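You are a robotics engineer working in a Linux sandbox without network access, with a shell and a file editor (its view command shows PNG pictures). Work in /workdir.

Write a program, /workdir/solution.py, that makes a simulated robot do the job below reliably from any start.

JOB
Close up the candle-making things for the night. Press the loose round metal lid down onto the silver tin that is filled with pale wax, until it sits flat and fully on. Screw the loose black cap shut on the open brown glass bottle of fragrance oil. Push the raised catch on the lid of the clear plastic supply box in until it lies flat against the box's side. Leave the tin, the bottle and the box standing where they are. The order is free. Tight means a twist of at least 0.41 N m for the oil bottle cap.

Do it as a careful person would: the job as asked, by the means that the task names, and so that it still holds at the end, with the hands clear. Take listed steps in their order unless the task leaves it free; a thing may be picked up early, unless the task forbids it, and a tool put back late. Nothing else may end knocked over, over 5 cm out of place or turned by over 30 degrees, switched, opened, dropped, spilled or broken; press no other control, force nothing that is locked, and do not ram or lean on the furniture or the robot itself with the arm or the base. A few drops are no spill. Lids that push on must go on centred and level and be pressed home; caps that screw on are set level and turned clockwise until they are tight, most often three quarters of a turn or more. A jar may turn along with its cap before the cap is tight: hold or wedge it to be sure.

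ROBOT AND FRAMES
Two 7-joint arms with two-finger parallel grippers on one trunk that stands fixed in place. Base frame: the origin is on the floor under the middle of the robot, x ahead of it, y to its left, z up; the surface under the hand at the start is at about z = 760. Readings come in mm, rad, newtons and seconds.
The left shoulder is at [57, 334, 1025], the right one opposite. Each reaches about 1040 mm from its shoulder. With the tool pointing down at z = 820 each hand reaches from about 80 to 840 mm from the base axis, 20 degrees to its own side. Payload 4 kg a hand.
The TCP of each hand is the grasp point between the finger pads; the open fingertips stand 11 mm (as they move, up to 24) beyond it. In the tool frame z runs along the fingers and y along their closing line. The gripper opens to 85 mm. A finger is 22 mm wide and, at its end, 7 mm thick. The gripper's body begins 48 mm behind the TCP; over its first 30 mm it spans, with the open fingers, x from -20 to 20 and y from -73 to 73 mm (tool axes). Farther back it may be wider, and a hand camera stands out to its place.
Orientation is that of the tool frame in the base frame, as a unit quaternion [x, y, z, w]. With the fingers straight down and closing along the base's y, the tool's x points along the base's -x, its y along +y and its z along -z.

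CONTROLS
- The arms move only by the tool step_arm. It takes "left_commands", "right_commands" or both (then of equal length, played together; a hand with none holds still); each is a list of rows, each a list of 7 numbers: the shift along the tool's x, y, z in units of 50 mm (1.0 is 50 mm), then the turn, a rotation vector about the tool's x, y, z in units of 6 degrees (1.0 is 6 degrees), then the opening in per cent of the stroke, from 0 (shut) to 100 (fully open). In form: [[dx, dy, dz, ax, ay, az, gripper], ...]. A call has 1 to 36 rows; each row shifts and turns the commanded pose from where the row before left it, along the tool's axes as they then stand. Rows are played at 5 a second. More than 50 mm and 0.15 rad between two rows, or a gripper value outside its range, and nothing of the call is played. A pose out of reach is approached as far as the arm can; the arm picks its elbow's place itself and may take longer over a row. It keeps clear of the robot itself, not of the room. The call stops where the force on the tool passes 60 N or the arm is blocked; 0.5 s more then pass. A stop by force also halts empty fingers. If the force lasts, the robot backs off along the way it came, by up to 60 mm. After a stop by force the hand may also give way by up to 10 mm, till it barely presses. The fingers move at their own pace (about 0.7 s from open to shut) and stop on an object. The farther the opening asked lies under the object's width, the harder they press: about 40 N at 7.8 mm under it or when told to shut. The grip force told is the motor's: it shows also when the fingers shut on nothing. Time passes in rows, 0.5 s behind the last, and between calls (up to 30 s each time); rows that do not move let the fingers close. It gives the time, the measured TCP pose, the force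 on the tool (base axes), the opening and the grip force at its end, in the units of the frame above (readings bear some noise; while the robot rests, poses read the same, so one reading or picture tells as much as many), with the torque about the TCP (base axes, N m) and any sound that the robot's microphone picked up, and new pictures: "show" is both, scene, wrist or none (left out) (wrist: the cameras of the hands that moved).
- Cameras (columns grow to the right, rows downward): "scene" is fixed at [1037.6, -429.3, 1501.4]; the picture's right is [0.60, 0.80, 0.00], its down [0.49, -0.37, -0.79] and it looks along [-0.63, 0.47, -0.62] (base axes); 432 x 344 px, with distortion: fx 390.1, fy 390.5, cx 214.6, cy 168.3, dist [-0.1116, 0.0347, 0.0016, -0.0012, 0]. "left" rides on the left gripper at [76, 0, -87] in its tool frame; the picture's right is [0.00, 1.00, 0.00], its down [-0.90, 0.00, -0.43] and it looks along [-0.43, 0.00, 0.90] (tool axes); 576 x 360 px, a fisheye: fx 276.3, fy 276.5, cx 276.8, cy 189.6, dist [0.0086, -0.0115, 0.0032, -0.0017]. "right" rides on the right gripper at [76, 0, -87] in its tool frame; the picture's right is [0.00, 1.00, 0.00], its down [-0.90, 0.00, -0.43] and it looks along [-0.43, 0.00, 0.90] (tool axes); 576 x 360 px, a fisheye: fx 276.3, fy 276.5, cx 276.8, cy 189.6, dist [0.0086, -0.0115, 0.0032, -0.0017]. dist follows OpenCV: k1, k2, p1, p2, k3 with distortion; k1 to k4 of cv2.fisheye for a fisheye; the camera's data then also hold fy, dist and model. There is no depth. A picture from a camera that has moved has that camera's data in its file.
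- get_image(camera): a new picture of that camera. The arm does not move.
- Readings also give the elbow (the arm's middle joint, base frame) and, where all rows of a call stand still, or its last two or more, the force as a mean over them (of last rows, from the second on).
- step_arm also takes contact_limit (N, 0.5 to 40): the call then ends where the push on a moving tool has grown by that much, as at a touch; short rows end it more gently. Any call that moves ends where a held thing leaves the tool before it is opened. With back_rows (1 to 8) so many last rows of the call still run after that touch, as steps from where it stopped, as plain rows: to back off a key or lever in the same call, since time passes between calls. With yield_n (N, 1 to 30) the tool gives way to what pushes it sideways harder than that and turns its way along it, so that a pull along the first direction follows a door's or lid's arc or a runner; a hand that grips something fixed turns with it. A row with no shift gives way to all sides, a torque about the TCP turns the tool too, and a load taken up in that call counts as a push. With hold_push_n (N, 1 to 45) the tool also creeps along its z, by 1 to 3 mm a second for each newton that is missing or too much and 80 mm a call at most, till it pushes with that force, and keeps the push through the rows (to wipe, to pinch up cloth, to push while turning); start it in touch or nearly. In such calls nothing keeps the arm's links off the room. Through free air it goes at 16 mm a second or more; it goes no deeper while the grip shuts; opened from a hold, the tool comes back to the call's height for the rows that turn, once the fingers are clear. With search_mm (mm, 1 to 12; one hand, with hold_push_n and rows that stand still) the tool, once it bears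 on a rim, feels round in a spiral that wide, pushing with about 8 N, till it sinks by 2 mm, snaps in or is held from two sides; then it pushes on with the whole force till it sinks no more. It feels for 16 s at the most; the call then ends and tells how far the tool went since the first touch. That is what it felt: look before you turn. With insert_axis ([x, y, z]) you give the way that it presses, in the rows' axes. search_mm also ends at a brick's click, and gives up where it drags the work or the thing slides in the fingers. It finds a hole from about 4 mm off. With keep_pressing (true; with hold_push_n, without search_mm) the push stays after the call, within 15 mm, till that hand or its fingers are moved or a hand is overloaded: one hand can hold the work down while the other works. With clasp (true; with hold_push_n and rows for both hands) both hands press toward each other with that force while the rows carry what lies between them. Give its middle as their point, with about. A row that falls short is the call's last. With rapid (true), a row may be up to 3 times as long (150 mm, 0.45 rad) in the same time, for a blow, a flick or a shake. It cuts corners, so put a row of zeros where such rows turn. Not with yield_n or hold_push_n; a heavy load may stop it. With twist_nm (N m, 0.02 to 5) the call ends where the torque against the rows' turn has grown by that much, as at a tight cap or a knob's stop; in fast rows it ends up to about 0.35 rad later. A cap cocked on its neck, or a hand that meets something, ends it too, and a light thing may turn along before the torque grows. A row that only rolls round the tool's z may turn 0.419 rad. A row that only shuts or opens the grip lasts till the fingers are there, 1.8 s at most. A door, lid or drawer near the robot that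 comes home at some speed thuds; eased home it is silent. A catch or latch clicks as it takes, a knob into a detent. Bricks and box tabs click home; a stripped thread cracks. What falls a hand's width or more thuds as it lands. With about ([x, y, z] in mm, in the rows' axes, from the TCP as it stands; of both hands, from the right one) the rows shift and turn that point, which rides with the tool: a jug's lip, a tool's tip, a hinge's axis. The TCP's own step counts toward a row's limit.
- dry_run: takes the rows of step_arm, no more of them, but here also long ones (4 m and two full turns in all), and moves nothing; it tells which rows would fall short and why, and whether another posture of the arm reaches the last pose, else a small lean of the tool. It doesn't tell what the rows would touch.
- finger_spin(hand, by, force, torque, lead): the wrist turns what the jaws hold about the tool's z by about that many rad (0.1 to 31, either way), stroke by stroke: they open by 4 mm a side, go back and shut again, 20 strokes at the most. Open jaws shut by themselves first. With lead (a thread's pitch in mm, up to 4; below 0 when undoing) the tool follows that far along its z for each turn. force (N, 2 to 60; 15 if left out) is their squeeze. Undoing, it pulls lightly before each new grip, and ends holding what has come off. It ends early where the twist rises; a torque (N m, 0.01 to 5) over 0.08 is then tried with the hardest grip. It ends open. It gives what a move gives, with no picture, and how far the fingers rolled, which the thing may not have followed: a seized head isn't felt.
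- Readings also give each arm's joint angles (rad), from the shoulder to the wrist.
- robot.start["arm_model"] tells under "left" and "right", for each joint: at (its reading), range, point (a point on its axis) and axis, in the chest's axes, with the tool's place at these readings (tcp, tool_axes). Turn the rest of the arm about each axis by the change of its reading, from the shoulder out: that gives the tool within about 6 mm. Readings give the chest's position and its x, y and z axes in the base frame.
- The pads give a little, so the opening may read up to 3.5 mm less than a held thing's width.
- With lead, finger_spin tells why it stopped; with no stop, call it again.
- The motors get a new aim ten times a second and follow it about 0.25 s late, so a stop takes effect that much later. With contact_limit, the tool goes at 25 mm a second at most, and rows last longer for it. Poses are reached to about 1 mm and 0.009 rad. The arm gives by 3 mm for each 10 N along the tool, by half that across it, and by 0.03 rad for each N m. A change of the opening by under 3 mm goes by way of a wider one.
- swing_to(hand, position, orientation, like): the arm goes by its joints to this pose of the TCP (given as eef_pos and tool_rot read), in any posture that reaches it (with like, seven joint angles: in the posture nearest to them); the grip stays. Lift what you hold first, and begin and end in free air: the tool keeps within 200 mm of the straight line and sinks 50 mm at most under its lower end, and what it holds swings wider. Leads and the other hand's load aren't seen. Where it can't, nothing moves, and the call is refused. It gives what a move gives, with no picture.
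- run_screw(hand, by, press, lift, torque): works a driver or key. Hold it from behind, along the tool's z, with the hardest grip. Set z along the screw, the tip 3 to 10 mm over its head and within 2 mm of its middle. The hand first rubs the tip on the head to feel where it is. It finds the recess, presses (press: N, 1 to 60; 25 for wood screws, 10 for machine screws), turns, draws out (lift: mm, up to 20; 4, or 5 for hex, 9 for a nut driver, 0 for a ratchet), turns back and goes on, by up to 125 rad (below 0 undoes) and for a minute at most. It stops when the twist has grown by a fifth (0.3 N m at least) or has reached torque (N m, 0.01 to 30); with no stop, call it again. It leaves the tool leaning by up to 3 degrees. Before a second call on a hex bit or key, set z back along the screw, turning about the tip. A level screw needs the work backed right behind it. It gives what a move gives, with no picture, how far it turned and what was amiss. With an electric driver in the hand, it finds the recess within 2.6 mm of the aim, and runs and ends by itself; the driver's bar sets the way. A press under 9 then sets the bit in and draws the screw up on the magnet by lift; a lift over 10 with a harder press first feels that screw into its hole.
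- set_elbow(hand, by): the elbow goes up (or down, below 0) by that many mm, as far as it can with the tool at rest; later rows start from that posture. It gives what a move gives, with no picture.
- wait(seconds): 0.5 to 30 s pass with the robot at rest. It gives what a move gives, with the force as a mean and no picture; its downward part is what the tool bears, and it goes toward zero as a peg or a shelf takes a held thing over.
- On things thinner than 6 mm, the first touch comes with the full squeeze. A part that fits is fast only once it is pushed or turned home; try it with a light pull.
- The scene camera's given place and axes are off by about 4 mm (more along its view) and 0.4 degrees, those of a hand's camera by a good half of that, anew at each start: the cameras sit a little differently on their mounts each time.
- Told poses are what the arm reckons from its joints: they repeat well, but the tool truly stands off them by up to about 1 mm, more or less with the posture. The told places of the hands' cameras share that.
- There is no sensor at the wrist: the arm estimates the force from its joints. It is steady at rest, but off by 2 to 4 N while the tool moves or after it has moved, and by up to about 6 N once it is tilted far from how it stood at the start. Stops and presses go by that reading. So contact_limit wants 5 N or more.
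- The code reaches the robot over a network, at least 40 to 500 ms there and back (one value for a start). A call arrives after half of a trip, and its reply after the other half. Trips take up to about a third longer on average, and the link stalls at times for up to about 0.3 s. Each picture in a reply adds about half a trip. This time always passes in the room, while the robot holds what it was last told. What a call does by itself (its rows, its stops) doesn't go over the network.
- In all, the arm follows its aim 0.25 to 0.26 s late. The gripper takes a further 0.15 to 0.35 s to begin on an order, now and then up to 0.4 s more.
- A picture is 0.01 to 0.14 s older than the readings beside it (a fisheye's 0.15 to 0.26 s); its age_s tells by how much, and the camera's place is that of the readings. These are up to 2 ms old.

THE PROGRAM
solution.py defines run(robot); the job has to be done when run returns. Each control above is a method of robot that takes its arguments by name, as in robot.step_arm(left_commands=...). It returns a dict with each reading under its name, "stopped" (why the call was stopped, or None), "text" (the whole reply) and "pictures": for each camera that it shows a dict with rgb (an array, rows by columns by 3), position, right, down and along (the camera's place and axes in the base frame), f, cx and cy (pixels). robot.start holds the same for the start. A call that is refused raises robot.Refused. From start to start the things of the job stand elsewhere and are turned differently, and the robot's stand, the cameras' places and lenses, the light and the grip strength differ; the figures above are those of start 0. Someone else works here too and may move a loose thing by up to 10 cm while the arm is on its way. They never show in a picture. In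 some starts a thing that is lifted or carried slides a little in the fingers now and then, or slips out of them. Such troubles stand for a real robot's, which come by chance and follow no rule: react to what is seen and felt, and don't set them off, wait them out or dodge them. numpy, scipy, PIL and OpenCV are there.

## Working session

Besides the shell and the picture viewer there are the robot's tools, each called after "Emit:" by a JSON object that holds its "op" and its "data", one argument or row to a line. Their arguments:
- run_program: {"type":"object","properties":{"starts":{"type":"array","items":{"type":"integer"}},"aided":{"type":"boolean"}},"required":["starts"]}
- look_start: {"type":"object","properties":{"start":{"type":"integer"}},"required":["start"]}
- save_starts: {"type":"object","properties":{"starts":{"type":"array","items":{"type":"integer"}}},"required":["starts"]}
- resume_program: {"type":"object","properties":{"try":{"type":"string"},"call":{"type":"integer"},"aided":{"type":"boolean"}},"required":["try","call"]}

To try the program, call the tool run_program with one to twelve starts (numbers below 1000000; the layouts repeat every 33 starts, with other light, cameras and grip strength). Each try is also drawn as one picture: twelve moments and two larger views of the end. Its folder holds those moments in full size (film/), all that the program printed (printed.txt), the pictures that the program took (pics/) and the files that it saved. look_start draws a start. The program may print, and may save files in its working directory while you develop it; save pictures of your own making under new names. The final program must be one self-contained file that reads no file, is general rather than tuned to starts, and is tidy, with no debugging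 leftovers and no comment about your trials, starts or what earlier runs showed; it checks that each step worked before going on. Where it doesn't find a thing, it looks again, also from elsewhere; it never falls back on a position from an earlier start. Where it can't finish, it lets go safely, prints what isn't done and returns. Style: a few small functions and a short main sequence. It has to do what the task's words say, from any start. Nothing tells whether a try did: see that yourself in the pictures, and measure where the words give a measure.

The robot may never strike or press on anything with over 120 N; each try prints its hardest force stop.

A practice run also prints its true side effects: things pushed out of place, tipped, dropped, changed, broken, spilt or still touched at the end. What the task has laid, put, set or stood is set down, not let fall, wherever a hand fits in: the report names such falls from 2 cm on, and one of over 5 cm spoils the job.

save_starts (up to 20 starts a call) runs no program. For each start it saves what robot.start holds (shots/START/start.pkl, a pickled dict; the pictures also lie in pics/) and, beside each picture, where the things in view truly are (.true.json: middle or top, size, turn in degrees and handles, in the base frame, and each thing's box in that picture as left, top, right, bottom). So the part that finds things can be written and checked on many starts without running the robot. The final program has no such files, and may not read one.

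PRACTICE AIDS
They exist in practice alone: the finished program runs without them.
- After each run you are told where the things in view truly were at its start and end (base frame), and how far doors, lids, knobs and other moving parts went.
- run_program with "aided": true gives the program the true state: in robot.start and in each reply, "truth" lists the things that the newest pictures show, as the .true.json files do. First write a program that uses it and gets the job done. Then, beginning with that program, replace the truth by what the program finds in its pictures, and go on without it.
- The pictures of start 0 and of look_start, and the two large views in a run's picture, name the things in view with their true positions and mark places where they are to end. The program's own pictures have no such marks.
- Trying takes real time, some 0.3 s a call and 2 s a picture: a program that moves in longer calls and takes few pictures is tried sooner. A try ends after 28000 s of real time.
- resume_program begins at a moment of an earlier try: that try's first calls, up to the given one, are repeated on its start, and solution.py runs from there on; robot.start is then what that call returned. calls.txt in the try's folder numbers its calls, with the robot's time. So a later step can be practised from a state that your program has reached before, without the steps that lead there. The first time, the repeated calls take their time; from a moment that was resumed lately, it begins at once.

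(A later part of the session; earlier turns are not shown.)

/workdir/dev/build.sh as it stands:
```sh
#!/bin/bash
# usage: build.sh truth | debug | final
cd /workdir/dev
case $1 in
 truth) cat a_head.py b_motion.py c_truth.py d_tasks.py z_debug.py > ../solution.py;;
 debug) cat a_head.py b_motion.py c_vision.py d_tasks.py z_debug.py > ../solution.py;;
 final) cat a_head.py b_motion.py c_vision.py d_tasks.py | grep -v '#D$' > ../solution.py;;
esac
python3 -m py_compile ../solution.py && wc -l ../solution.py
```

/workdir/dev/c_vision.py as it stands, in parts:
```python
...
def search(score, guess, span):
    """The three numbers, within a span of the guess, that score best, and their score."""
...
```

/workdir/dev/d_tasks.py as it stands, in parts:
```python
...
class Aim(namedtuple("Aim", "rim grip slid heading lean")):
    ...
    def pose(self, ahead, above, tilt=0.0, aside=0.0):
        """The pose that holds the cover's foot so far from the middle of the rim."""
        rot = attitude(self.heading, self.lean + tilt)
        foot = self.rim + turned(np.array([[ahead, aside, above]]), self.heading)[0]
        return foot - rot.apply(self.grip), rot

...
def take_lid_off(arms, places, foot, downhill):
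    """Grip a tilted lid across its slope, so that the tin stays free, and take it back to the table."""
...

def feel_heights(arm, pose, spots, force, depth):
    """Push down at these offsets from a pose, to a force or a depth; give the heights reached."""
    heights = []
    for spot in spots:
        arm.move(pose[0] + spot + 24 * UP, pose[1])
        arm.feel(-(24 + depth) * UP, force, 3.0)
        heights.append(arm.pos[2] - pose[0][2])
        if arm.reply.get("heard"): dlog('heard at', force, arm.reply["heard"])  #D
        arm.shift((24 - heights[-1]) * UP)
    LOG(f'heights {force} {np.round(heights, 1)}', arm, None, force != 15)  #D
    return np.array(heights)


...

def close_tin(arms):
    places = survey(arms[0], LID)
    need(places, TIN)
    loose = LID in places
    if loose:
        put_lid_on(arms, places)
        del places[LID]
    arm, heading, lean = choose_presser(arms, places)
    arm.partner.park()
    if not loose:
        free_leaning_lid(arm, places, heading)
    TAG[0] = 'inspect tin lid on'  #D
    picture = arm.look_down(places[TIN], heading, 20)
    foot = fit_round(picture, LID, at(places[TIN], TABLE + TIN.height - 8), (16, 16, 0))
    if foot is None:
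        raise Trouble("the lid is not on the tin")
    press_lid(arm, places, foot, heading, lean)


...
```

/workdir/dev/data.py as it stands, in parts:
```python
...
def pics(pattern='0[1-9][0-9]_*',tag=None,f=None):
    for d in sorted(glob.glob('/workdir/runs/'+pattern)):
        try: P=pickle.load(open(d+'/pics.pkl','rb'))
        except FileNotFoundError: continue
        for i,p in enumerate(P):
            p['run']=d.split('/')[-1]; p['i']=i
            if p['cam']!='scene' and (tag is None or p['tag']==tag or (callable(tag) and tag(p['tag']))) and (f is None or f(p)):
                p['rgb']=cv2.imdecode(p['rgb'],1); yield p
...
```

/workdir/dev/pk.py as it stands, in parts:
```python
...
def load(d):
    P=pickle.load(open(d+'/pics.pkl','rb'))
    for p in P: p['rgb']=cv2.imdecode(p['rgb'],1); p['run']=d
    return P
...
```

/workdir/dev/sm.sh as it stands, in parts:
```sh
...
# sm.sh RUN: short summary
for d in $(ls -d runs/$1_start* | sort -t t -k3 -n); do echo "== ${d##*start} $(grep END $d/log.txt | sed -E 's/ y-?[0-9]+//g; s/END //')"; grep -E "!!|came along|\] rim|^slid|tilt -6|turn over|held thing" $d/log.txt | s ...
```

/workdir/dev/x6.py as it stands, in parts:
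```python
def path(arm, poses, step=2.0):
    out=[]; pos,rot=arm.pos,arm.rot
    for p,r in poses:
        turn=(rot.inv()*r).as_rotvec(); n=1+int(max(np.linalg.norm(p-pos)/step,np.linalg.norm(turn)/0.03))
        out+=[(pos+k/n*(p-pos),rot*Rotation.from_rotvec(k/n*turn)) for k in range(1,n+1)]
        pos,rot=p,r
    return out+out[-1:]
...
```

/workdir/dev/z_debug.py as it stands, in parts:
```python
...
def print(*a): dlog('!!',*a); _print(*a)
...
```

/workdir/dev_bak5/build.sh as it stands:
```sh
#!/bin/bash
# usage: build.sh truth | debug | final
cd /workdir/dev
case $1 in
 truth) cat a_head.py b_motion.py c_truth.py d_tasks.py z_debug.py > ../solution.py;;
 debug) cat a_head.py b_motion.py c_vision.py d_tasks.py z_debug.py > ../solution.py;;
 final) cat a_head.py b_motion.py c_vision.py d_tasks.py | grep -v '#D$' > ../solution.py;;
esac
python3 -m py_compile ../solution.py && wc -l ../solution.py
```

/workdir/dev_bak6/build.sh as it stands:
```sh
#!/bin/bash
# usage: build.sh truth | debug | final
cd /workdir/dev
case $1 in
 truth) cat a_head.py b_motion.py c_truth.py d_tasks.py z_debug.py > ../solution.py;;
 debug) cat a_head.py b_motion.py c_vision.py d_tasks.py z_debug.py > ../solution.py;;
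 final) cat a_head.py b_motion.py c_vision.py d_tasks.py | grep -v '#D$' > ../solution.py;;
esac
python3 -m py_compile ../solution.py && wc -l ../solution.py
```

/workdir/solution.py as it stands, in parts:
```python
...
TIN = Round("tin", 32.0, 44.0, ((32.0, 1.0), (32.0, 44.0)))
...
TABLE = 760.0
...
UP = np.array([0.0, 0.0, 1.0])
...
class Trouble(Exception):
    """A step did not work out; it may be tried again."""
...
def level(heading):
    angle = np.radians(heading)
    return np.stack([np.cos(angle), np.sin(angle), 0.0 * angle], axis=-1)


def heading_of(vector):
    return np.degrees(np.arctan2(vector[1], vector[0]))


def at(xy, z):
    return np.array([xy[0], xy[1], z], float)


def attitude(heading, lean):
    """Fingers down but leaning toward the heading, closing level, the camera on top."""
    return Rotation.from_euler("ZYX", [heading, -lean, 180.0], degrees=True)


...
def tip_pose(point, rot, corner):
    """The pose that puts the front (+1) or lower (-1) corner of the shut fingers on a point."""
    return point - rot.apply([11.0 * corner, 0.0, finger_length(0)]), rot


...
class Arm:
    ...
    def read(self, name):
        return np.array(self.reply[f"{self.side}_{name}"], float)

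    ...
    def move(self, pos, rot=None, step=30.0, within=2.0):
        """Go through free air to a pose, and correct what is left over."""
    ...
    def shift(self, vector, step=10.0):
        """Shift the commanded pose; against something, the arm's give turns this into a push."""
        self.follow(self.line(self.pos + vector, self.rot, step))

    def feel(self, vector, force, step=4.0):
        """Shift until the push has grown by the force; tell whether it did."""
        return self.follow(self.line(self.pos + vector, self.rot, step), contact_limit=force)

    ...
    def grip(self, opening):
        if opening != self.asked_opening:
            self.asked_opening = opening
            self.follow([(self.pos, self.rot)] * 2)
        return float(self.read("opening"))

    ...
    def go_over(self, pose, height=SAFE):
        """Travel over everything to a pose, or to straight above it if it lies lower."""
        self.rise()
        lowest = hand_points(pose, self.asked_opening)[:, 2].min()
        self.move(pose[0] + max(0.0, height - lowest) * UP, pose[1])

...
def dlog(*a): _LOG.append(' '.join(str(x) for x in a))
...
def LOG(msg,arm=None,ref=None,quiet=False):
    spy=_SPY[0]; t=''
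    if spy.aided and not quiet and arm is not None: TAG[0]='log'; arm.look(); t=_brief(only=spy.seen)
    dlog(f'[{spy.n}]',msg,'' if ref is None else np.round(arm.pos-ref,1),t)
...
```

```bash
cd /workdir; python3 - <<'E'
s=open('dev/d_tasks.py').read()
i,j=s.index('def feel_heights'),s.index('def close_tin')
s=s[:i]+'''def feel_heights(arm, pose, spots, force):
    """Push down at these offsets from a pose; give how far above it each push is met."""
    heights = []
    for spot in spots:
        arm.shift((pose[0][2] + 22 - arm.pos[2]) * UP)
        arm.move(pose[0] + spot + 22 * UP, pose[1])
        arm.feel(-48 * UP, force, 3.0)
        heights.append(arm.pos[2] - pose[0][2])
    LOG(f'heights {force} {np.round(heights, 1)}', arm, None, force != 15)  #D
    return np.array(heights)


def press_lid(arm, places, foot, heading, lean):
    """Press the lid home in one go, then all round. One that stands too high is taken off."""
    pos, rot = tip_pose(at(foot, TABLE + TIN.height + 3), attitude(heading, lean), -1)
    sides = level(heading + np.array([180, 90, 270, 0]))
    arm.grip(0.0)
    arm.go_over((pos, rot))
    arm.move(pos + 22 * UP, rot)
    arm.feel(pos + 4 * UP - arm.pos, 7.0, 2.0)
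    dlog('precheck', round(arm.pos[2] - pos[2], 1))  #D
    if arm.pos[2] < pos[2] + 5.5:
        arm.feel(-45 * UP, 28.0, 3.0)
        dlog('pressed', round(arm.pos[2] - pos[2], 1), arm.reply.get('heard'))  #D
    if arm.pos[2] < pos[2] - 5:
        raise Trouble("the lid is not on the tin")
    spread, force = (19, 15.0) if arm.pos[2] < pos[2] + 4 else (15, 7.0)
    heights = feel_heights(arm, (pos, rot), spread * sides, force)
    if heights.max() > 6:
        take_lid_off((arm, arm.partner), places, at(foot, TABLE + TIN.height - 2),
                     heading_of(-heights @ sides))
    if np.abs(heights).max() > 3 or np.ptp(heights) > 1.5:
        raise Trouble("the lid does not sit flat and fully on")


'''+s[j:]
open('dev/d_tasks.py','w').write(s)
E
bash dev/build.sh debug; echo 'close_bottle=close_box=lambda *a: None' >> solution.py; for s in 155 157 154; do grep -E "stroke|hold by|idle" runs/054_start$s/log.txt | sed -E 's/lid \[.*; bottle/bottle/' | cut -c1-170 | tail -4; done
```

```text
1242 ../solution.py
[235] stroke w 29.6 f 36.8 z -1.0 F [-2.  2.  5.] [0.13, 0.22, 0.05, 0.11, -0.03, -0.14]  
[247] stroke w 29.2 f 36.9 z -0.2 F [-2.  3.  5.] [0.06, 0.13, 0.0, -0.01, 0.05]  
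[260] stroke w 29.6 f 37.1 z 0.0 F [1. 2. 4.] [-0.0, 0.05, 0.32, 0.65, 0.56, 0.38]  
[272] stroke w 29.6 f 36.9 z 0.1 F [-0. -1.  5.] [0.34, 0.77, 0.29, 0.59, 0.65]  bottle [733, 138, 800] y-24 t0; catch [656, -170, 812] a80.0
[221] stroke w 29.2 f 41.1 z -0.4 F [ 1. -1.  6.] [-0.01, -0.08, -0.13, -0.04, -0.05]  
[232] stroke w 29.2 f 41.1 z -0.1 F [ 0. -1.  7.] [-0.14, 0.08, -0.08, -0.08, -0.11]  
[245] stroke w 29.5 f 40.6 z -0.1 F [ 0. -2.  7.] [-0.05, -0.01, 0.3, 0.54, 0.5, 0.42]  
[259] stroke w 29.5 f 40.8 z -0.3 F [-6. -3. 10.] [0.18, 0.3, 0.55, 0.52, 0.66, 0.72]  bottle [600, 122, 800] y-124 t0; catch [656, -220, 812] a80.0
[251] stroke w 29.6 f 36.2 z -0.5 F [-5. -1. 10.] [-0.06, 0.0, 0.03, 0.02, 0.08]  
[262] stroke w 29.6 f 36.7 z -0.7 F [-3. -2.  8.] [-0.06, -0.05, -0.01, -0.12, -0.12]  
[274] stroke w 29.6 f 36.6 z -0.2 F [-4. -1.  9.] [0.06, 0.03, 0.26, 0.27, 0.18, 0.43]  
[283] stroke w 29.6 f 37.4 z -0.4 F [-5. -1. 10.] [0.65, 0.69]  candle [759, 116, 782] y131 t0; cap [573, -82, 837] y-113 t0; bottle [573, -82, 800] y57 t0; catch [656, -
```

```bash
cd /workdir; cat > /tmp/p.py <<'E'
import glob,re,sys,numpy as np
sys.path.insert(0,'dev'); import pickle
for d in sorted(glob.glob('runs/038_start*')+glob.glob('runs/048_start*')+glob.glob('runs/054_start*')):
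    P=pickle.load(open(d+'/pics.pkl','rb'))
    y=[p['truth']['fragrance oil bottle']['yaw'] for p in P if 'fragrance oil bottle' in p['truth']]
    t=[p['truth']['lavender tin candle']['yaw'] for p in P if 'lavender tin candle' in p['truth']]
    L=[l for l in open(d+'/log.txt') if '] stroke' in l]
    print(d[-3:],int((y[-1]-y[0]+180)%360-180),int((t[-1]-t[0]+180)%360-180),'f',re.search(r' f ([\d.]+)',L[-1])[1],len(L),*[re.findall(r'\] (\[[^\]]*\])',l)[0].replace(' ','').replace('0.','.') for l in L[-2:]])
E
python3 /tmp/p.py
```

```text
118 2 1 f 33.7 9 [.01,.05,.31,.44,.61,.34] [.76,.37,.5,.35,.57,.66]
119 -11 -2 f 37.5 9 [.02,.05,.32,.42,.56,.2] [.62,.73,.66]
120 -1 79 f 40.8 8 [.06,.05,.06,.05,.01] [-.01,.08,.39,.44,.62,.77]
121 -10 3 f 38.8 9 [.04,.06,.32,.44,.51,.4] [.74,.74]
122 -4 1 f 36.4 9 [-.06,-.01,.24,.36,.66,.6] [.51]
123 1 1 f 44.1 9 [-.06,-.01,.32,.37,.58,.72] [.92]
124 -15 -2 f 31.0 9 [-.08,-.03,.29,.35,.51,.36] [.24,.39,.37,.63,.73,.76]
125 -1 -1 f 37.9 8 [.12,-.0,.06,-.09,-.05] [-.05,-.1,.26,.46,.66,.72]Traceback (most recent call last):
  File "/tmp/p.py", line 8, in <module>
    print(d[-3:],int((y[-1]-y[0]+180)%360-180),int((t[-1]-t[0]+180)%360-180),'f',re.search(r' f ([\d.]+)',L[-1])[1],len(L),*[re.findall(r'\] (\[[^\]]*\])',l)[0].replace(' ','').replace('0.','.') for l in L[-2:]])
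                                                                                                          ~^^^^
IndexError: list index out of range
```

```bash
cd /workdir; sed -i "s/^    print(d\[-3:\]/    if L: print(d[-3:]/" /tmp/p.py; python3 /tmp/p.py | tail -n +9
```

```text
127 1 2 f 34.3 8 [.12,.12,.15,.06,.02] [.06,.06,.44,.54,.7,.8]
128 2 2 f 37.1 8 [-.06,-.04,-.04,-.12,.11] [.05,.14,.52,.62,.72]
129 1 0 f 36.3 9 [.1,.12,.36,.39,.54,.68] [.72]
132 1 1 f 33.2 9 [-.08,.05,.44,.5,.47,.31] [.85,.7]
133 -16 -1 f 36.2 9 [-.05,-.05,.3,.47,.36,.05] [.52,.55,.64,.74]
134 1 -1 f 36.7 9 [-.07,.02,.24,.34,.5,.47] [.85]
135 -14 0 f 37.2 9 [-.06,-.12,.19,.28,.3,.19] [.55,.38,.41,.6,.74]
136 -11 -1 f 36.7 9 [-.04,-.03,.2,.28,.0,.36] [.37,.59,.62,.62]
137 -17 2 f 34.1 9 [.05,.2,.32,.46,.66,.61,.41] [.48,.3,.53,.68]
138 1 1 f 41.1 9 [-.02,.05,.34,.48,.66,.34] [.69,.9]
139 -2 1 f 43.3 18 [.07,.26] [.46,.72,.78]
140 -13 1 f 39.1 9 [.07,.12,.3,.48,.56,.4] [.77,.85]
141 1 1 f 38.4 9 [.04,.08,.39,.46,.43,.31] [.76,.86]
142 -9 -2 f 33.5 14 [.61,.53,.37,.63,.74] [.68]
143 1 0 f 37.9 9 [.05,.07,.37,.52,.5,.4] [.89]
145 2 -1 f 44.6 9 [.04,.06,.35,.36,.46,.7] [.78]
146 -3 1 f 35.7 13 [.22,.4,.52,.54,.65] [.67]
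147 -9 -1 f 30.8 9 [-.08,-.01,.28,.24,.34,.26] [.51,.63,.58,.66]
148 3 0 f 41.3 13 [.18,.35,.45,.56,.62] [.72]
149 1 0 f 44.8 8 [-.05,.02,.09,.0,.04] [-.03,-.02,.28,.46,.64,.65]
150 -3 -1 f 39.2 9 [-.19,-.06,.36,.36,.24,.52] [.57,.51,.42,.3,.49,.72,.8]
151 2 2 f 36.6 9 [-.11,-.1,.25,.44,.55,.46] [.71,.5,.46,.44,.52]
153 -2 -7 f 43.0 8 [.0,-.02,.01,.02,.0] [.1,.13,.44,.67,.7]
154 -10 1 f 37.4 9 [.06,.03,.26,.27,.18,.43] [.65,.69]
155 -19 0 f 36.9 9 [-.0,.05,.32,.65,.56,.38] [.34,.77,.29,.59,.65]
156 0 -1 f 32.7 9 [.07,.08,.36,.44,.54,.64] [.65]
157 -21 0 f 40.8 9 [-.05,-.01,.3,.54,.5,.42] [.18,.3,.55,.52,.66,.72]
```

Emit:
{"op": "run_program", "data": {
  "starts": [146,147,148,149,150,153,156,158],
  "aided": true
}}

```text
start 146: the program ran to its end; ended at 165 s after 104 calls; force stops 0; side effects: none; picture: runs/056_start146/film.png
truly, at the start (base frame, mm): lavender tin candle middle [582.0, 300.0, 782.0], turned -151.0 degrees; fragrance oil bottle middle [795.0, 12.0, 800.0], turned -55.0 degrees; supply box catch middle [648.0, -220.0, 813.0], turned to 80.0 degrees (shut 0.0, open 80.0); tin lid middle [630.0, 200.0, 766.0], turned -90.0 degrees; dye bottle cap middle [687.0, -217.0, 805.0], turned -178.0 degrees; dye bottle middle [688.0, -272.0, 805.0], turned -176.0 degrees; dye bottle middle [687.0, -200.0, 805.0], turned -178.0 degrees; supply box lid middle [719.0, -220.0, 829.0], turned to -0.0 degrees (shut 0.0, open 115.0); dye bottle cap middle [689.0, -289.0, 805.0], turned -176.0 degrees; oil bottle cap middle [630.0, 30.0, 766.0], turned -90.0 degrees; long tealight wick middle [688.0, -148.0, 810.0], turned -90.0 degrees; dye bottle cap middle [677.0, -233.0, 774.0], turned -178.0 degrees; dye bottle middle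 [677.0, -216.0, 774.0], turned -178.0 degrees; dye bottle middle [679.0, -277.0, 774.0], turned 3.0 degrees; dye bottle cap middle [680.0, -294.0, 774.0], turned 3.0 degrees; long tealight wick middle [722.0, -260.0, 810.0], turned -90.0 degrees
truly, at the end (base frame, mm): lavender tin candle middle [660.0, 275.0, 782.0], turned -148.0 degrees; fragrance oil bottle middle [795.0, 12.0, 800.0], turned -55.0 degrees; supply box catch middle [648.0, -220.0, 813.0], turned to 80.0 degrees (shut 0.0, open 80.0); tin lid middle [660.0, 275.0, 800.0], turned -149.0 degrees; dye bottle cap middle [689.0, -289.0, 805.0], turned -176.0 degrees; dye bottle middle [688.0, -272.0, 805.0], turned -176.0 degrees; dye bottle cap middle [687.0, -217.0, 805.0], turned -178.0 degrees; dye bottle cap middle [680.0, -294.0, 774.0], turned 3.0 degrees; dye bottle middle [679.0, -277.0, 774.0], turned 3.0 degrees; supply box lid middle [719.0, -220.0, 829.0], turned to -0.0 degrees (shut 0.0, open 115.0); dye bottle middle [687.0, -200.0, 805.0], turned -178.0 degrees; dye bottle cap middle [677.0, -233.0, 774.0], turned -178.0 degrees; long tealight wick middle [722.0, -260.0, 810.0], turned -90.0 degrees; dye bottle middle [677.0, -216.0, 774.0], turned -178.0 degrees; dye bottle cap middle [707.0, -298.0, 774.0], turned 2.0 degrees; dye bottle middle [707.0, -281.0, 774.0], turned 2.0 degrees
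truly, parts that move: supply box catch turns from 0 (shut) to 80 (open) degrees: 80 at the start, 80 to 80 on the way, 80 at the end; supply box lid turns from 0 (shut) to 115 (open) degrees: -0 at the start, -0 to -0 on the way, -0 at the end

start 147: the program ran to its end; ended at 218 s after 143 calls; force stops 0; side effects: none; picture: runs/056_start147/film.png
truly, at the start (base frame, mm): lavender tin candle middle [724.0, 134.0, 782.0], turned -177.0 degrees; fragrance oil bottle middle [693.0, 45.0, 800.0], turned 167.0 degrees; supply box catch middle [648.0, -270.0, 813.0], turned to 80.0 degrees (shut 0.0, open 80.0); tin lid middle [630.0, 150.0, 766.0], turned -90.0 degrees; long tealight wick middle [688.0, -198.0, 810.0], turned -90.0 degrees; dye bottle middle [687.0, -250.0, 805.0], turned -178.0 degrees; dye bottle cap middle [687.0, -267.0, 805.0], turned -178.0 degrees; supply box lid middle [719.0, -270.0, 829.0], turned to -0.0 degrees (shut 0.0, open 115.0); oil bottle cap middle [630.0, -20.0, 766.0], turned -90.0 degrees; dye bottle middle [688.0, -322.0, 805.0], turned -176.0 degrees; dye bottle middle [687.0, -205.0, 774.0], turned 172.0 degrees; dye bottle cap middle [684.0, -222.0, 774.0], turned 172.0 degrees; dye bottle middle [677.0, -266.0, 774.0], turned -178.0 degrees; dye bottle middle [729.0, -231.0, 805.0], turned 12.0 degrees; dye bottle cap middle [677.0, -283.0, 774.0], turned -178.0 degrees; dye bottle cap middle [689.0, -339.0, 805.0], turned -176.0 degrees
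truly, at the end (base frame, mm): lavender tin candle middle [758.0, 84.0, 782.0], turned -174.0 degrees; fragrance oil bottle middle [693.0, 45.0, 800.0], turned 167.0 degrees; supply box catch middle [648.0, -270.0, 813.0], turned to 80.0 degrees (shut 0.0, open 80.0); dye bottle middle [688.0, -322.0, 805.0], turned -176.0 degrees; dye bottle cap middle [689.0, -339.0, 805.0], turned -176.0 degrees; dye bottle cap middle [687.0, -267.0, 805.0], turned -178.0 degrees; dye bottle middle [687.0, -250.0, 805.0], turned -178.0 degrees; supply box lid middle [719.0, -270.0, 829.0], turned to -0.0 degrees (shut 0.0, open 115.0); dye bottle middle [679.0, -327.0, 774.0], turned 3.0 degrees; dye bottle cap middle [680.0, -344.0, 774.0], turned 3.0 degrees; dye bottle cap middle [677.0, -283.0, 774.0], turned -178.0 degrees; dye bottle middle [677.0, -266.0, 774.0], turned -178.0 degrees; long tealight wick middle [688.0, -198.0, 810.0], turned -90.0 degrees; long tealight wick middle [722.0, -310.0, 810.0], turned -90.0 degrees; lift-out tray middle [720.0, -270.0, 804.0], turned -90.0 degrees; dye bottle middle [707.0, -331.0, 774.0], turned 2.0 degrees
truly, parts that move: supply box catch turns from 0 (shut) to 80 (open) degrees: 80 at the start, 80 to 80 on the way, 80 at the end; supply box lid turns from 0 (shut) to 115 (open) degrees: -0 at the start, -0 to -0 on the way, -0 at the end
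Trouble with pressing the lid on the tin: no clear way to reach the tin
Trouble with pressing the lid on the tin: no clear way to reach the tin lid
Trouble with pressing the lid on the tin: no clear way to reach the tin lid
Trouble with pressing the lid on the tin: no clear way to reach the tin lid
Trouble with pressing the lid on the tin: no clear way to reach the tin lid
Trouble with pressing the lid on the tin: no clear way to reach the tin lid
Trouble with pressing the lid on the tin: no clear way to reach the tin lid
Trouble with pressing the lid on the tin: no clear way to reach the tin lid
Trouble with pressing the lid on the tin: no clear way to reach the tin lid
Trouble with pressing the lid on the tin: no clear way to reach the tin lid
Not done: pressing the lid on the tin

start 148: the program ran to its end; ended at 155 s after 90 calls; force stops 0; side effects: none; picture: runs/056_start148/film.png
truly, at the start (base frame, mm): lavender tin candle middle [688.0, 236.0, 782.0], turned -177.0 degrees; fragrance oil bottle middle [834.0, -122.0, 800.0], turned 16.0 degrees; supply box catch middle [698.0, -270.0, 813.0], turned to 80.0 degrees (shut 0.0, open 80.0); dye bottle middle [738.0, -322.0, 805.0], turned -176.0 degrees; dye bottle cap middle [737.0, -267.0, 805.0], turned -178.0 degrees; dye bottle middle [737.0, -250.0, 805.0], turned -178.0 degrees; dye bottle cap middle [739.0, -339.0, 805.0], turned -176.0 degrees; supply box lid middle [769.0, -270.0, 829.0], turned to -0.0 degrees (shut 0.0, open 115.0); long tealight wick middle [738.0, -198.0, 810.0], turned -90.0 degrees; dye bottle cap middle [727.0, -283.0, 774.0], turned -178.0 degrees; dye bottle middle [727.0, -266.0, 774.0], turned -178.0 degrees; dye bottle middle [729.0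, -327.0, 774.0], turned 3.0 degrees; dye bottle cap middle [730.0, -344.0, 774.0], turned 3.0 degrees; dye bottle cap middle [734.0, -222.0, 774.0], turned 172.0 degrees; lift-out tray middle [770.0, -270.0, 804.0], turned -90.0 degrees; dye bottle middle [737.0, -205.0, 774.0], turned 172.0 degrees
truly, at the end (base frame, mm): lavender tin candle middle [694.0, 235.0, 782.0], turned -178.0 degrees; fragrance oil bottle middle [834.0, -122.0, 800.0], turned 16.0 degrees; supply box catch middle [698.0, -270.0, 813.0], turned to 80.0 degrees (shut 0.0, open 80.0); tin lid middle [694.0, 235.0, 800.0], turned -147.0 degrees; dye bottle middle [738.0, -322.0, 805.0], turned -176.0 degrees; dye bottle cap middle [739.0, -339.0, 805.0], turned -176.0 degrees; dye bottle cap middle [737.0, -267.0, 805.0], turned -178.0 degrees; dye bottle middle [737.0, -250.0, 805.0], turned -178.0 degrees; supply box lid middle [769.0, -270.0, 829.0], turned to -0.0 degrees (shut 0.0, open 115.0); dye bottle middle [729.0, -327.0, 774.0], turned 3.0 degrees; dye bottle cap middle [730.0, -344.0, 774.0], turned 3.0 degrees; long tealight wick middle [738.0, -198.0, 810.0], turned -90.0 degrees; long tealight wick middle [772.0, -310.0, 810.0], turned -90.0 degrees; dye bottle cap middle [734.0, -222.0, 774.0], turned 172.0 degrees; lift-out tray middle [770.0, -270.0, 804.0], turned -90.0 degrees; dye bottle cap middle [757.0, -348.0, 774.0], turned 2.0 degrees
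truly, parts that move: supply box catch turns from 0 (shut) to 80 (open) degrees: 80 at the start, 80 to 80 on the way, 80 at the end; supply box lid turns from 0 (shut) to 115 (open) degrees: -0 at the start, -0 to -0 on the way, -0 at the end

start 149: the program ran to its end; ended at 171 s after 90 calls; force stops 0; side effects: none; picture: runs/056_start149/film.png
truly, at the start (base frame, mm): lavender tin candle middle [776.0, 194.0, 782.0], turned 174.0 degrees; fragrance oil bottle middle [722.0, 57.0, 800.0], turned -97.0 degrees; supply box catch middle [648.0, -220.0, 813.0], turned to 80.0 degrees (shut 0.0, open 80.0); tin lid middle [630.0, 200.0, 766.0], turned -90.0 degrees; dye bottle middle [687.0, -200.0, 805.0], turned -178.0 degrees; dye bottle cap middle [687.0, -217.0, 805.0], turned -178.0 degrees; oil bottle cap middle [630.0, 30.0, 766.0], turned -90.0 degrees; long tealight wick middle [688.0, -148.0, 810.0], turned -90.0 degrees; supply box lid middle [719.0, -220.0, 829.0], turned to -0.0 degrees (shut 0.0, open 115.0); dye bottle middle [688.0, -272.0, 805.0], turned -176.0 degrees; dye bottle cap middle [689.0, -289.0, 805.0], turned -176.0 degrees; dye bottle middle [677.0, -216.0, 774.0], turned -178.0 degrees; dye bottle cap middle [684.0, -172.0, 774.0], turned 172.0 degrees; dye bottle cap middle [677.0, -233.0, 774.0], turned -178.0 degrees; dye bottle middle [687.0, -155.0, 774.0], turned 172.0 degrees; dye bottle middle [729.0, -181.0, 805.0], turned 12.0 degrees
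truly, at the end (base frame, mm): lavender tin candle middle [783.0, 192.0, 782.0], turned 174.0 degrees; fragrance oil bottle middle [722.0, 57.0, 800.0], turned -97.0 degrees; supply box catch middle [648.0, -220.0, 813.0], turned to 80.0 degrees (shut 0.0, open 80.0); dye bottle cap middle [689.0, -289.0, 805.0], turned -176.0 degrees; dye bottle middle [688.0, -272.0, 805.0], turned -176.0 degrees; dye bottle cap middle [687.0, -217.0, 805.0], turned -178.0 degrees; dye bottle cap middle [680.0, -294.0, 774.0], turned 3.0 degrees; dye bottle middle [679.0, -277.0, 774.0], turned 3.0 degrees; supply box lid middle [719.0, -220.0, 829.0], turned to -0.0 degrees (shut 0.0, open 115.0); dye bottle middle [687.0, -200.0, 805.0], turned -178.0 degrees; dye bottle cap middle [677.0, -233.0, 774.0], turned -178.0 degrees; long tealight wick middle [722.0, -260.0, 810.0], turned -90.0 degrees; dye bottle middle [677.0, -216.0, 774.0], turned -178.0 degrees; dye bottle cap middle [707.0, -298.0, 774.0], turned 2.0 degrees; dye bottle middle [707.0, -281.0, 774.0], turned 2.0 degrees; lift-out tray middle [720.0, -220.0, 804.0], turned -90.0 degrees
truly, parts that move: supply box catch turns from 0 (shut) to 80 (open) degrees: 80 at the start, 80 to 80 on the way, 80 at the end; supply box lid turns from 0 (shut) to 115 (open) degrees: -0 at the start, -0 to -0 on the way, -0 at the end

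start 150: the program ran to its end; ended at 178 s after 90 calls; force stops 0; side effects: none; picture: runs/056_start150/film.png
truly, at the start (base frame, mm): lavender tin candle middle [619.0, 248.0, 782.0], turned -110.0 degrees; fragrance oil bottle middle [607.0, 74.0, 800.0], turned 124.0 degrees; supply box catch middle [648.0, -270.0, 813.0], turned to 80.0 degrees (shut 0.0, open 80.0); tin lid middle [630.0, 150.0, 766.0], turned -90.0 degrees; dye bottle middle [687.0, -249.0, 805.0], turned -178.0 degrees; dye bottle cap middle [687.0, -267.0, 805.0], turned -178.0 degrees; long tealight wick middle [688.0, -198.0, 810.0], turned -90.0 degrees; oil bottle cap middle [630.0, -20.0, 766.0], turned -90.0 degrees; supply box lid middle [719.0, -270.0, 829.0], turned to -0.0 degrees (shut 0.0, open 115.0); dye bottle middle [688.0, -321.0, 805.0], turned -176.0 degrees; dye bottle cap middle [689.0, -339.0, 805.0], turned -176.0 degrees; dye bottle middle [677.0, -265.0, 774.0], turned -178.0 degrees; dye bottle cap middle [684.0, -222.0, 774.0], turned 172.0 degrees; dye bottle cap middle [677.0, -283.0, 774.0], turned -178.0 degrees; dye bottle middle [687.0, -205.0, 774.0], turned 172.0 degrees; dye bottle middle [729.0, -231.0, 805.0], turned 12.0 degrees
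truly, at the end (base frame, mm): lavender tin candle middle [623.0, 246.0, 782.0], turned -112.0 degrees; fragrance oil bottle middle [607.0, 74.0, 800.0], turned 124.0 degrees; supply box catch middle [648.0, -270.0, 813.0], turned to 80.0 degrees (shut 0.0, open 80.0); tin lid middle [623.0, 246.0, 800.0], turned -22.0 degrees; dye bottle middle [688.0, -321.0, 805.0], turned -176.0 degrees; dye bottle cap middle [689.0, -339.0, 805.0], turned -176.0 degrees; dye bottle cap middle [687.0, -267.0, 805.0], turned -178.0 degrees; dye bottle middle [687.0, -249.0, 805.0], turned -178.0 degrees; supply box lid middle [719.0, -270.0, 829.0], turned to -0.0 degrees (shut 0.0, open 115.0); dye bottle middle [679.0, -326.0, 774.0], turned 3.0 degrees; dye bottle cap middle [680.0, -344.0, 774.0], turned 3.0 degrees; dye bottle cap middle [677.0, -283.0, 774.0], turned -178.0 degrees; dye bottle middle [677.0, -265.0, 774.0], turned -178.0 degrees; long tealight wick middle [688.0, -198.0, 810.0], turned -90.0 degrees; long tealight wick middle [722.0, -310.0, 810.0], turned -90.0 degrees; lift-out tray middle [720.0, -270.0, 804.0], turned -90.0 degrees
truly, parts that move: supply box catch turns from 0 (shut) to 80 (open) degrees: 80 at the start, 80 to 80 on the way, 80 at the end; supply box lid turns from 0 (shut) to 115 (open) degrees: -0 at the start, -0 to -0 on the way, -0 at the end

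start 153: the program ran to its end; ended at 147 s after 90 calls; force stops 0; side effects: none; picture: runs/056_start153/film.png
truly, at the start (base frame, mm): lavender tin candle middle [715.0, 297.0, 782.0], turned -98.0 degrees; fragrance oil bottle middle [758.0, 95.0, 800.0], turned -133.0 degrees; supply box catch middle [648.0, -220.0, 813.0], turned to 80.0 degrees (shut 0.0, open 80.0); dye bottle middle [687.0, -199.0, 805.0], turned -178.0 degrees; dye bottle cap middle [687.0, -217.0, 805.0], turned -178.0 degrees; supply box lid middle [719.0, -220.0, 829.0], turned to -0.0 degrees (shut 0.0, open 115.0); long tealight wick middle [688.0, -148.0, 810.0], turned -90.0 degrees; dye bottle middle [688.0, -271.0, 805.0], turned -176.0 degrees; dye bottle cap middle [689.0, -289.0, 805.0], turned -176.0 degrees; dye bottle middle [677.0, -215.0, 774.0], turned -178.0 degrees; tin lid middle [630.0, 200.0, 766.0], turned -90.0 degrees; dye bottle cap middle [684.0, -172.0, 774.0], turned 172.0 degrees; dye bottle middle [729.0, -181.0, 805.0], turned 12.0 degrees; dye bottle middle [687.0, -155.0, 774.0], turned 172.0 degrees; dye bottle middle [679.0, -276.0, 774.0], turned 3.0 degrees; lift-out tray middle [720.0, -220.0, 804.0], turned -90.0 degrees
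truly, at the end (base frame, mm): lavender tin candle middle [723.0, 299.0, 782.0], turned -99.0 degrees; fragrance oil bottle middle [758.0, 95.0, 800.0], turned -133.0 degrees; supply box catch middle [648.0, -220.0, 813.0], turned to 80.0 degrees (shut 0.0, open 80.0); dye bottle cap middle [689.0, -289.0, 805.0], turned -176.0 degrees; dye bottle middle [688.0, -271.0, 805.0], turned -176.0 degrees; dye bottle cap middle [687.0, -217.0, 805.0], turned -178.0 degrees; dye bottle cap middle [680.0, -294.0, 774.0], turned 3.0 degrees; dye bottle middle [679.0, -276.0, 774.0], turned 3.0 degrees; supply box lid middle [719.0, -220.0, 829.0], turned to -0.0 degrees (shut 0.0, open 115.0); dye bottle middle [687.0, -199.0, 805.0], turned -178.0 degrees; tin lid middle [723.0, 299.0, 800.0], turned -69.0 degrees; dye bottle cap middle [677.0, -233.0, 774.0], turned -178.0 degrees; long tealight wick middle [722.0, -260.0, 810.0], turned -90.0 degrees; dye bottle middle [677.0, -215.0, 774.0], turned -178.0 degrees; dye bottle cap middle [707.0, -298.0, 774.0], turned 2.0 degrees; lift-out tray middle [720.0, -220.0, 804.0], turned -90.0 degrees
truly, parts that move: supply box catch turns from 0 (shut) to 80 (open) degrees: 80 at the start, 80 to 80 on the way, 80 at the end; supply box lid turns from 0 (shut) to 115 (open) degrees: -0 at the start, -0 to -0 on the way, -0 at the end

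start 156: the program ran to its end; ended at 169 s after 91 calls; force stops 0; side effects: none; picture: runs/056_start156/film.png
truly, at the start (base frame, mm): lavender tin candle middle [773.0, 334.0, 782.0], turned 115.0 degrees; fragrance oil bottle middle [682.0, 25.0, 800.0], turned 85.0 degrees; supply box catch middle [648.0, -170.0, 813.0], turned to 80.0 degrees (shut 0.0, open 80.0); dye bottle middle [687.0, -150.0, 805.0], turned -178.0 degrees; long tealight wick middle [688.0, -98.0, 810.0], turned -90.0 degrees; dye bottle cap middle [687.0, -167.0, 805.0], turned -178.0 degrees; supply box lid middle [719.0, -170.0, 829.0], turned to -0.0 degrees (shut 0.0, open 115.0); dye bottle middle [688.0, -222.0, 805.0], turned -176.0 degrees; dye bottle middle [677.0, -166.0, 774.0], turned -178.0 degrees; dye bottle cap middle [684.0, -122.0, 774.0], turned 172.0 degrees; dye bottle cap middle [689.0, -239.0, 805.0], turned -176.0 degrees; dye bottle middle [687.0, -105.0, 774.0], turned 172.0 degrees; dye bottle cap middle [677.0, -183.0, 774.0], turned -178.0 degrees; dye bottle middle [729.0, -131.0, 805.0], turned 12.0 degrees; dye bottle cap middle [732.0, -148.0, 805.0], turned 12.0 degrees; lift-out tray middle [720.0, -170.0, 804.0], turned -90.0 degrees
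truly, at the end (base frame, mm): lavender tin candle middle [780.0, 331.0, 782.0], turned 115.0 degrees; fragrance oil bottle middle [682.0, 25.0, 800.0], turned 85.0 degrees; supply box catch middle [648.0, -170.0, 813.0], turned to 80.0 degrees (shut 0.0, open 80.0); dye bottle cap middle [689.0, -239.0, 805.0], turned -176.0 degrees; dye bottle middle [688.0, -222.0, 805.0], turned -176.0 degrees; dye bottle cap middle [680.0, -244.0, 774.0], turned 3.0 degrees; dye bottle middle [679.0, -227.0, 774.0], turned 3.0 degrees; dye bottle cap middle [687.0, -167.0, 805.0], turned -178.0 degrees; supply box lid middle [719.0, -170.0, 829.0], turned to -0.0 degrees (shut 0.0, open 115.0); dye bottle cap middle [707.0, -248.0, 774.0], turned 2.0 degrees; long tealight wick middle [722.0, -210.0, 810.0], turned -90.0 degrees; dye bottle cap middle [677.0, -183.0, 774.0], turned -178.0 degrees; dye bottle middle [687.0, -150.0, 805.0], turned -178.0 degrees; dye bottle middle [707.0, -231.0, 774.0], turned 2.0 degrees; dye bottle middle [677.0, -166.0, 774.0], turned -178.0 degrees; long tealight wick middle [750.0, -232.0, 810.0], turned -90.0 degrees
truly, parts that move: supply box catch turns from 0 (shut) to 80 (open) degrees: 80 at the start, 80 to 80 on the way, 80 at the end; supply box lid turns from 0 (shut) to 115 (open) degrees: -0 at the start, -0 to -0 on the way, -0 at the end

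start 158: the program ran to its end; ended at 176 s after 112 calls; force stops 0; side effects: none; picture: runs/056_start158/film.png
truly, at the start (base frame, mm): lavender tin candle middle [776.0, 337.0, 782.0], turned -60.0 degrees; fragrance oil bottle middle [692.0, -21.0, 800.0], turned -30.0 degrees; supply box catch middle [648.0, -170.0, 813.0], turned to 80.0 degrees (shut 0.0, open 80.0); dye bottle middle [687.0, -150.0, 805.0], turned -178.0 degrees; dye bottle cap middle [687.0, -167.0, 805.0], turned -178.0 degrees; supply box lid middle [719.0, -170.0, 829.0], turned to -0.0 degrees (shut 0.0, open 115.0); dye bottle middle [688.0, -222.0, 805.0], turned -176.0 degrees; dye bottle cap middle [689.0, -239.0, 805.0], turned -176.0 degrees; dye bottle middle [677.0, -166.0, 774.0], turned -178.0 degrees; dye bottle cap middle [677.0, -183.0, 774.0], turned -178.0 degrees; dye bottle cap middle [684.0, -122.0, 774.0], turned 172.0 degrees; dye bottle middle [729.0, -131.0, 805.0], turned 12.0 degrees; dye bottle middle [687.0, -105.0, 774.0], turned 172.0 degrees; dye bottle cap middle [732.0, -148.0, 805.0], turned 12.0 degrees; dye bottle middle [679.0, -227.0, 774.0], turned 3.0 degrees; lift-out tray middle [720.0, -170.0, 804.0], turned -90.0 degrees
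truly, at the end (base frame, mm): lavender tin candle middle [713.0, 314.0, 782.0], turned -57.0 degrees; fragrance oil bottle middle [692.0, -21.0, 800.0], turned -30.0 degrees; supply box catch middle [648.0, -170.0, 813.0], turned to 80.0 degrees (shut 0.0, open 80.0); dye bottle cap middle [689.0, -239.0, 805.0], turned -176.0 degrees; dye bottle middle [688.0, -222.0, 805.0], turned -176.0 degrees; tin lid middle [713.0, 314.0, 800.0], turned -87.0 degrees; dye bottle cap middle [680.0, -244.0, 774.0], turned 3.0 degrees; dye bottle middle [679.0, -227.0, 774.0], turned 3.0 degrees; dye bottle cap middle [687.0, -167.0, 805.0], turned -178.0 degrees; supply box lid middle [719.0, -170.0, 829.0], turned to -0.0 degrees (shut 0.0, open 115.0); dye bottle cap middle [707.0, -248.0, 774.0], turned 2.0 degrees; long tealight wick middle [722.0, -210.0, 810.0], turned -90.0 degrees; dye bottle cap middle [677.0, -183.0, 774.0], turned -178.0 degrees; dye bottle middle [687.0, -150.0, 805.0], turned -178.0 degrees; dye bottle middle [677.0, -166.0, 774.0], turned -178.0 degrees; long tealight wick middle [750.0, -232.0, 810.0], turned -90.0 degrees
truly, parts that move: supply box catch turns from 0 (shut) to 80 (open) degrees: 80 at the start, 80 to 80 on the way, 80 at the end; supply box lid turns from 0 (shut) to 115 (open) degrees: -0 at the start, -0 to -0 on the way, -0 at the end
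```

```bash
cd /workdir; for d in runs/056_start*; do echo ${d: -3} $(grep -E "precheck|pressed|heights|!!" $d/log.txt | sed 's/; cap.*//'); done
```

```text
146 precheck 3.7 pressed -0.0 snap [98] heights 15.0 [-0.4 -0.1 -0. 0.2] lid [660, 275, 800] y-149 t0; candle [660, 275, 782] y-148 t0
147 !! Trouble with pressing the lid on the tin: no clear way to reach the tin !! Trouble with pressing the lid on the tin: no clear way to reach the tin lid !! Trouble with pressing the lid on the tin: no clear way to reach the tin lid !! Trouble with pressing the lid on the tin: no clear way to reach the tin lid !! Trouble with pressing the lid on the tin: no clear way to reach the tin lid !! Trouble with pressing the lid on the tin: no clear way to reach the tin lid !! Trouble with pressing the lid on the tin: no clear way to reach the tin lid !! Trouble with pressing the lid on the tin: no clear way to reach the tin lid !! Trouble with pressing the lid on the tin: no clear way to reach the tin lid !! Trouble with pressing the lid on the tin: no clear way to reach the tin lid !! Not done: pressing the lid on the tin
148 precheck 3.9 pressed 0.1 snap [84] heights 15.0 [-0.1 -0. -0. 0.2] lid [694, 235, 800] y-147 t0; candle [694, 235, 782] y-178 t0
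149 precheck 4.0 pressed 0.1 snap [84] heights 15.0 [0.2 0.1 0.2 0.1] lid [783, 192, 800] y-96 t0; candle [783, 192, 782] y174 t0
150 precheck 3.3 pressed 0.1 snap [84] heights 15.0 [ 0.2 0.1 -0.1 0.2] lid [623, 246, 800] y-22 t0; candle [623, 246, 782] y-112 t0
153 precheck 3.1 pressed 0.3 snap [84] heights 15.0 [ 0.4 0.2 0.2 -0. ] lid [723, 299, 800] y-69 t0; candle [723, 299, 782] y-99 t0
156 precheck 3.6 pressed -0.4 snap [85] heights 15.0 [-0.6 -0.3 -0.3 -0.2] lid [781, 331, 800] y-95 t0; candle [780, 331, 782] y115 t0; bottle [682, 25, 800] y85 t0; catch [656, -170, 812] a80.0
158 precheck 4.7 pressed -0.2 snap [106] heights 15.0 [-0.2 -0.4 -0.3 -0.4] lid [713, 314, 800] y-87 t0; candle [713, 314, 782] y-57 t0
```

```bash
cd /workdir; cat dev/plan_test.py; cat > /tmp/p.py <<'E'
import glob,re,sys,numpy as np,pickle
for d in sorted(glob.glob('runs/03[4-8]_start*')+glob.glob('runs/048_start*')+glob.glob('runs/05[46]_start*')):
    try: P=pickle.load(open(d+'/pics.pkl','rb'))
    except: continue
    P=[p for p in P if 'lavender tin candle' in p['truth']]
    for a,b in zip(P,P[1:]):
        for n in ('lavender tin candle','fragrance oil bottle'):
            if n not in a['truth']: continue
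            u,v=np.array(a['truth'][n]['centre']),np.array(b['truth'][n]['centre'])
            if np.linalg.norm(u-v)>30:
                T=b['truth']; print(d[5:],n[:8],u[:2],(v-u)[:2],round(np.linalg.norm(u-v)),{k.split()[-1]:round(np.linalg.norm((np.array(T[k]['centre'])-v)[:2])) for k in ('fragrance oil bottle','tin lid','oil bottle cap') if k in T})
E
python3 /tmp/p.py
```

```text
import sys
exec(open('/workdir/solution.py').read())
import json,pickle,time
def layout(s):
    T={}
    for c in ['scene','left','right']:
        for t in json.load(open(f'/workdir/shots/{s}/pics/000_{c}.true.json'))['things']: T[t['name']]=t
    pv=np.array(T['supply box catch']['pivot'][:2])
    return {TIN:at(T['lavender tin candle']['centre'],0),BOTTLE:at(T['fragrance oil bottle']['centre'],0),LID:at(pv+[-26,420],0),CAP:at(pv+[-26,250],0),BOX:np.r_[pv,0.]}
class Rb: start={}
arms=[Arm(Rb,'left'),Arm(Rb,'right')]; arms[0].partner=arms[1]; arms[1].partner=arms[0]
def plan(P):
    P=dict(P); o=''
    for c,v in((LID,TIN),(CAP,BOTTLE)):
        a,l=choose_carrier(arms,c,v,P); o+=f' | {a.side[0]} {l} '+' '.join(f'{x[0]:.0f}/{x[1]-a.bearing(P[t_]):.0f}' for t_ in (c,v) for x in [grasp_plan(a,c,t_,P,l)]); del P[c]
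    a,h,l=choose_presser(arms,P); o+=f' | press {a.side[0]} {l}'
    h,hd,th,l,sw=choose_holder(arms,P); o+=f' | hold {h.side[0]} {hd}({hd-h.bearing(P[BOTTLE]):.0f}) c{pose_cost(h,hold_pose(P[BOTTLE],hd),62.,obstacles(P,but=(BOTTLE,))):.0f} top {th-sw}..{th}({th-sw/2-h.partner.bearing(P[BOTTLE]):.0f}) lean {l} {_LOG[-1][12:]}'
    return o
if __name__=='__main__':
    H=spatial.cKDTree(hand_points(hold_pose((0,0),0.),40.))
    for lean in (0,8,16,24,32,40): print(lean,[round(H.query(hand_points(turn_pose((0,0),h,lean),44.))[0].min()) for h in range(0,131,5)])
    for s in range(33):
        t=time.time(); print(s,plan(layout(s)),f'{time.time()-t:.1f}s')
036_start16 lavender [688. 236.] [-8. 89.] 89 {'bottle': 473, 'lid': 175, 'cap': 345}
036_start16 lavender [679. 325.] [-44.  -4.] 44 {'bottle': 486, 'lid': 26, 'cap': 344}
036_start4 lavender [738. 269.] [ 28. -75.] 80 {'bottle': 233, 'lid': 136, 'cap': 213}
037_start17 lavender [776. 194.] [ 4. 49.] 49 {'bottle': 195, 'lid': 156, 'cap': 261}
037_start18 lavender [619. 248.] [68. 33.] 76 {'bottle': 222, 'lid': 143, 'cap': 306}
038_start120 lavender [715. 297.] [74. -7.] 74 {'bottle': 197, 'lid': 183, 'cap': 305}
038_start121 lavender [765. 165.] [ 77. -47.] 90 {'bottle': 337, 'lid': 250, 'cap': 215}
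038_start124 lavender [730. 218.] [ 21. -83.] 86 {'bottle': 151, 'lid': 137, 'cap': 160}
038_start127 lavender [716. 232.] [ 38. -37.] 53 {'bottle': 225, 'lid': 132, 'cap': 248}
038_start128 lavender [831. 289.] [18. 55.] 58 {'bottle': 365, 'lid': 193, 'cap': 313}
048_start132 lavender [673. 145.] [59. 63.] 86 {'bottle': 216, 'lid': 152, 'cap': 234}
048_start140 lavender [727. 262.] [ 39. -91.] 99 {'bottle': 285, 'lid': 139, 'cap': 196}
048_start142 lavender [828. 285.] [-85.  11.] 86 {'bottle': 159, 'lid': 115, 'cap': 273}
054_start153 lavender [715. 297.] [ 12. -89.] 90 {'bottle': 117, 'lid': 97, 'cap': 203}
054_start154 lavender [765. 165.] [-15. -48.] 50 {'bottle': 269, 'lid': 179, 'cap': 126}
056_start146 lavender [582. 300.] [ 61. -19.] 64 {'bottle': 309, 'lid': 82, 'cap': 251}
056_start147 lavender [724. 134.] [ 34. -50.] 60 {'bottle': 76, 'lid': 144, 'cap': 165}
056_start158 lavender [776. 337.] [-70. -22.] 73 {'bottle': 336, 'lid': 100, 'cap': 247}
```

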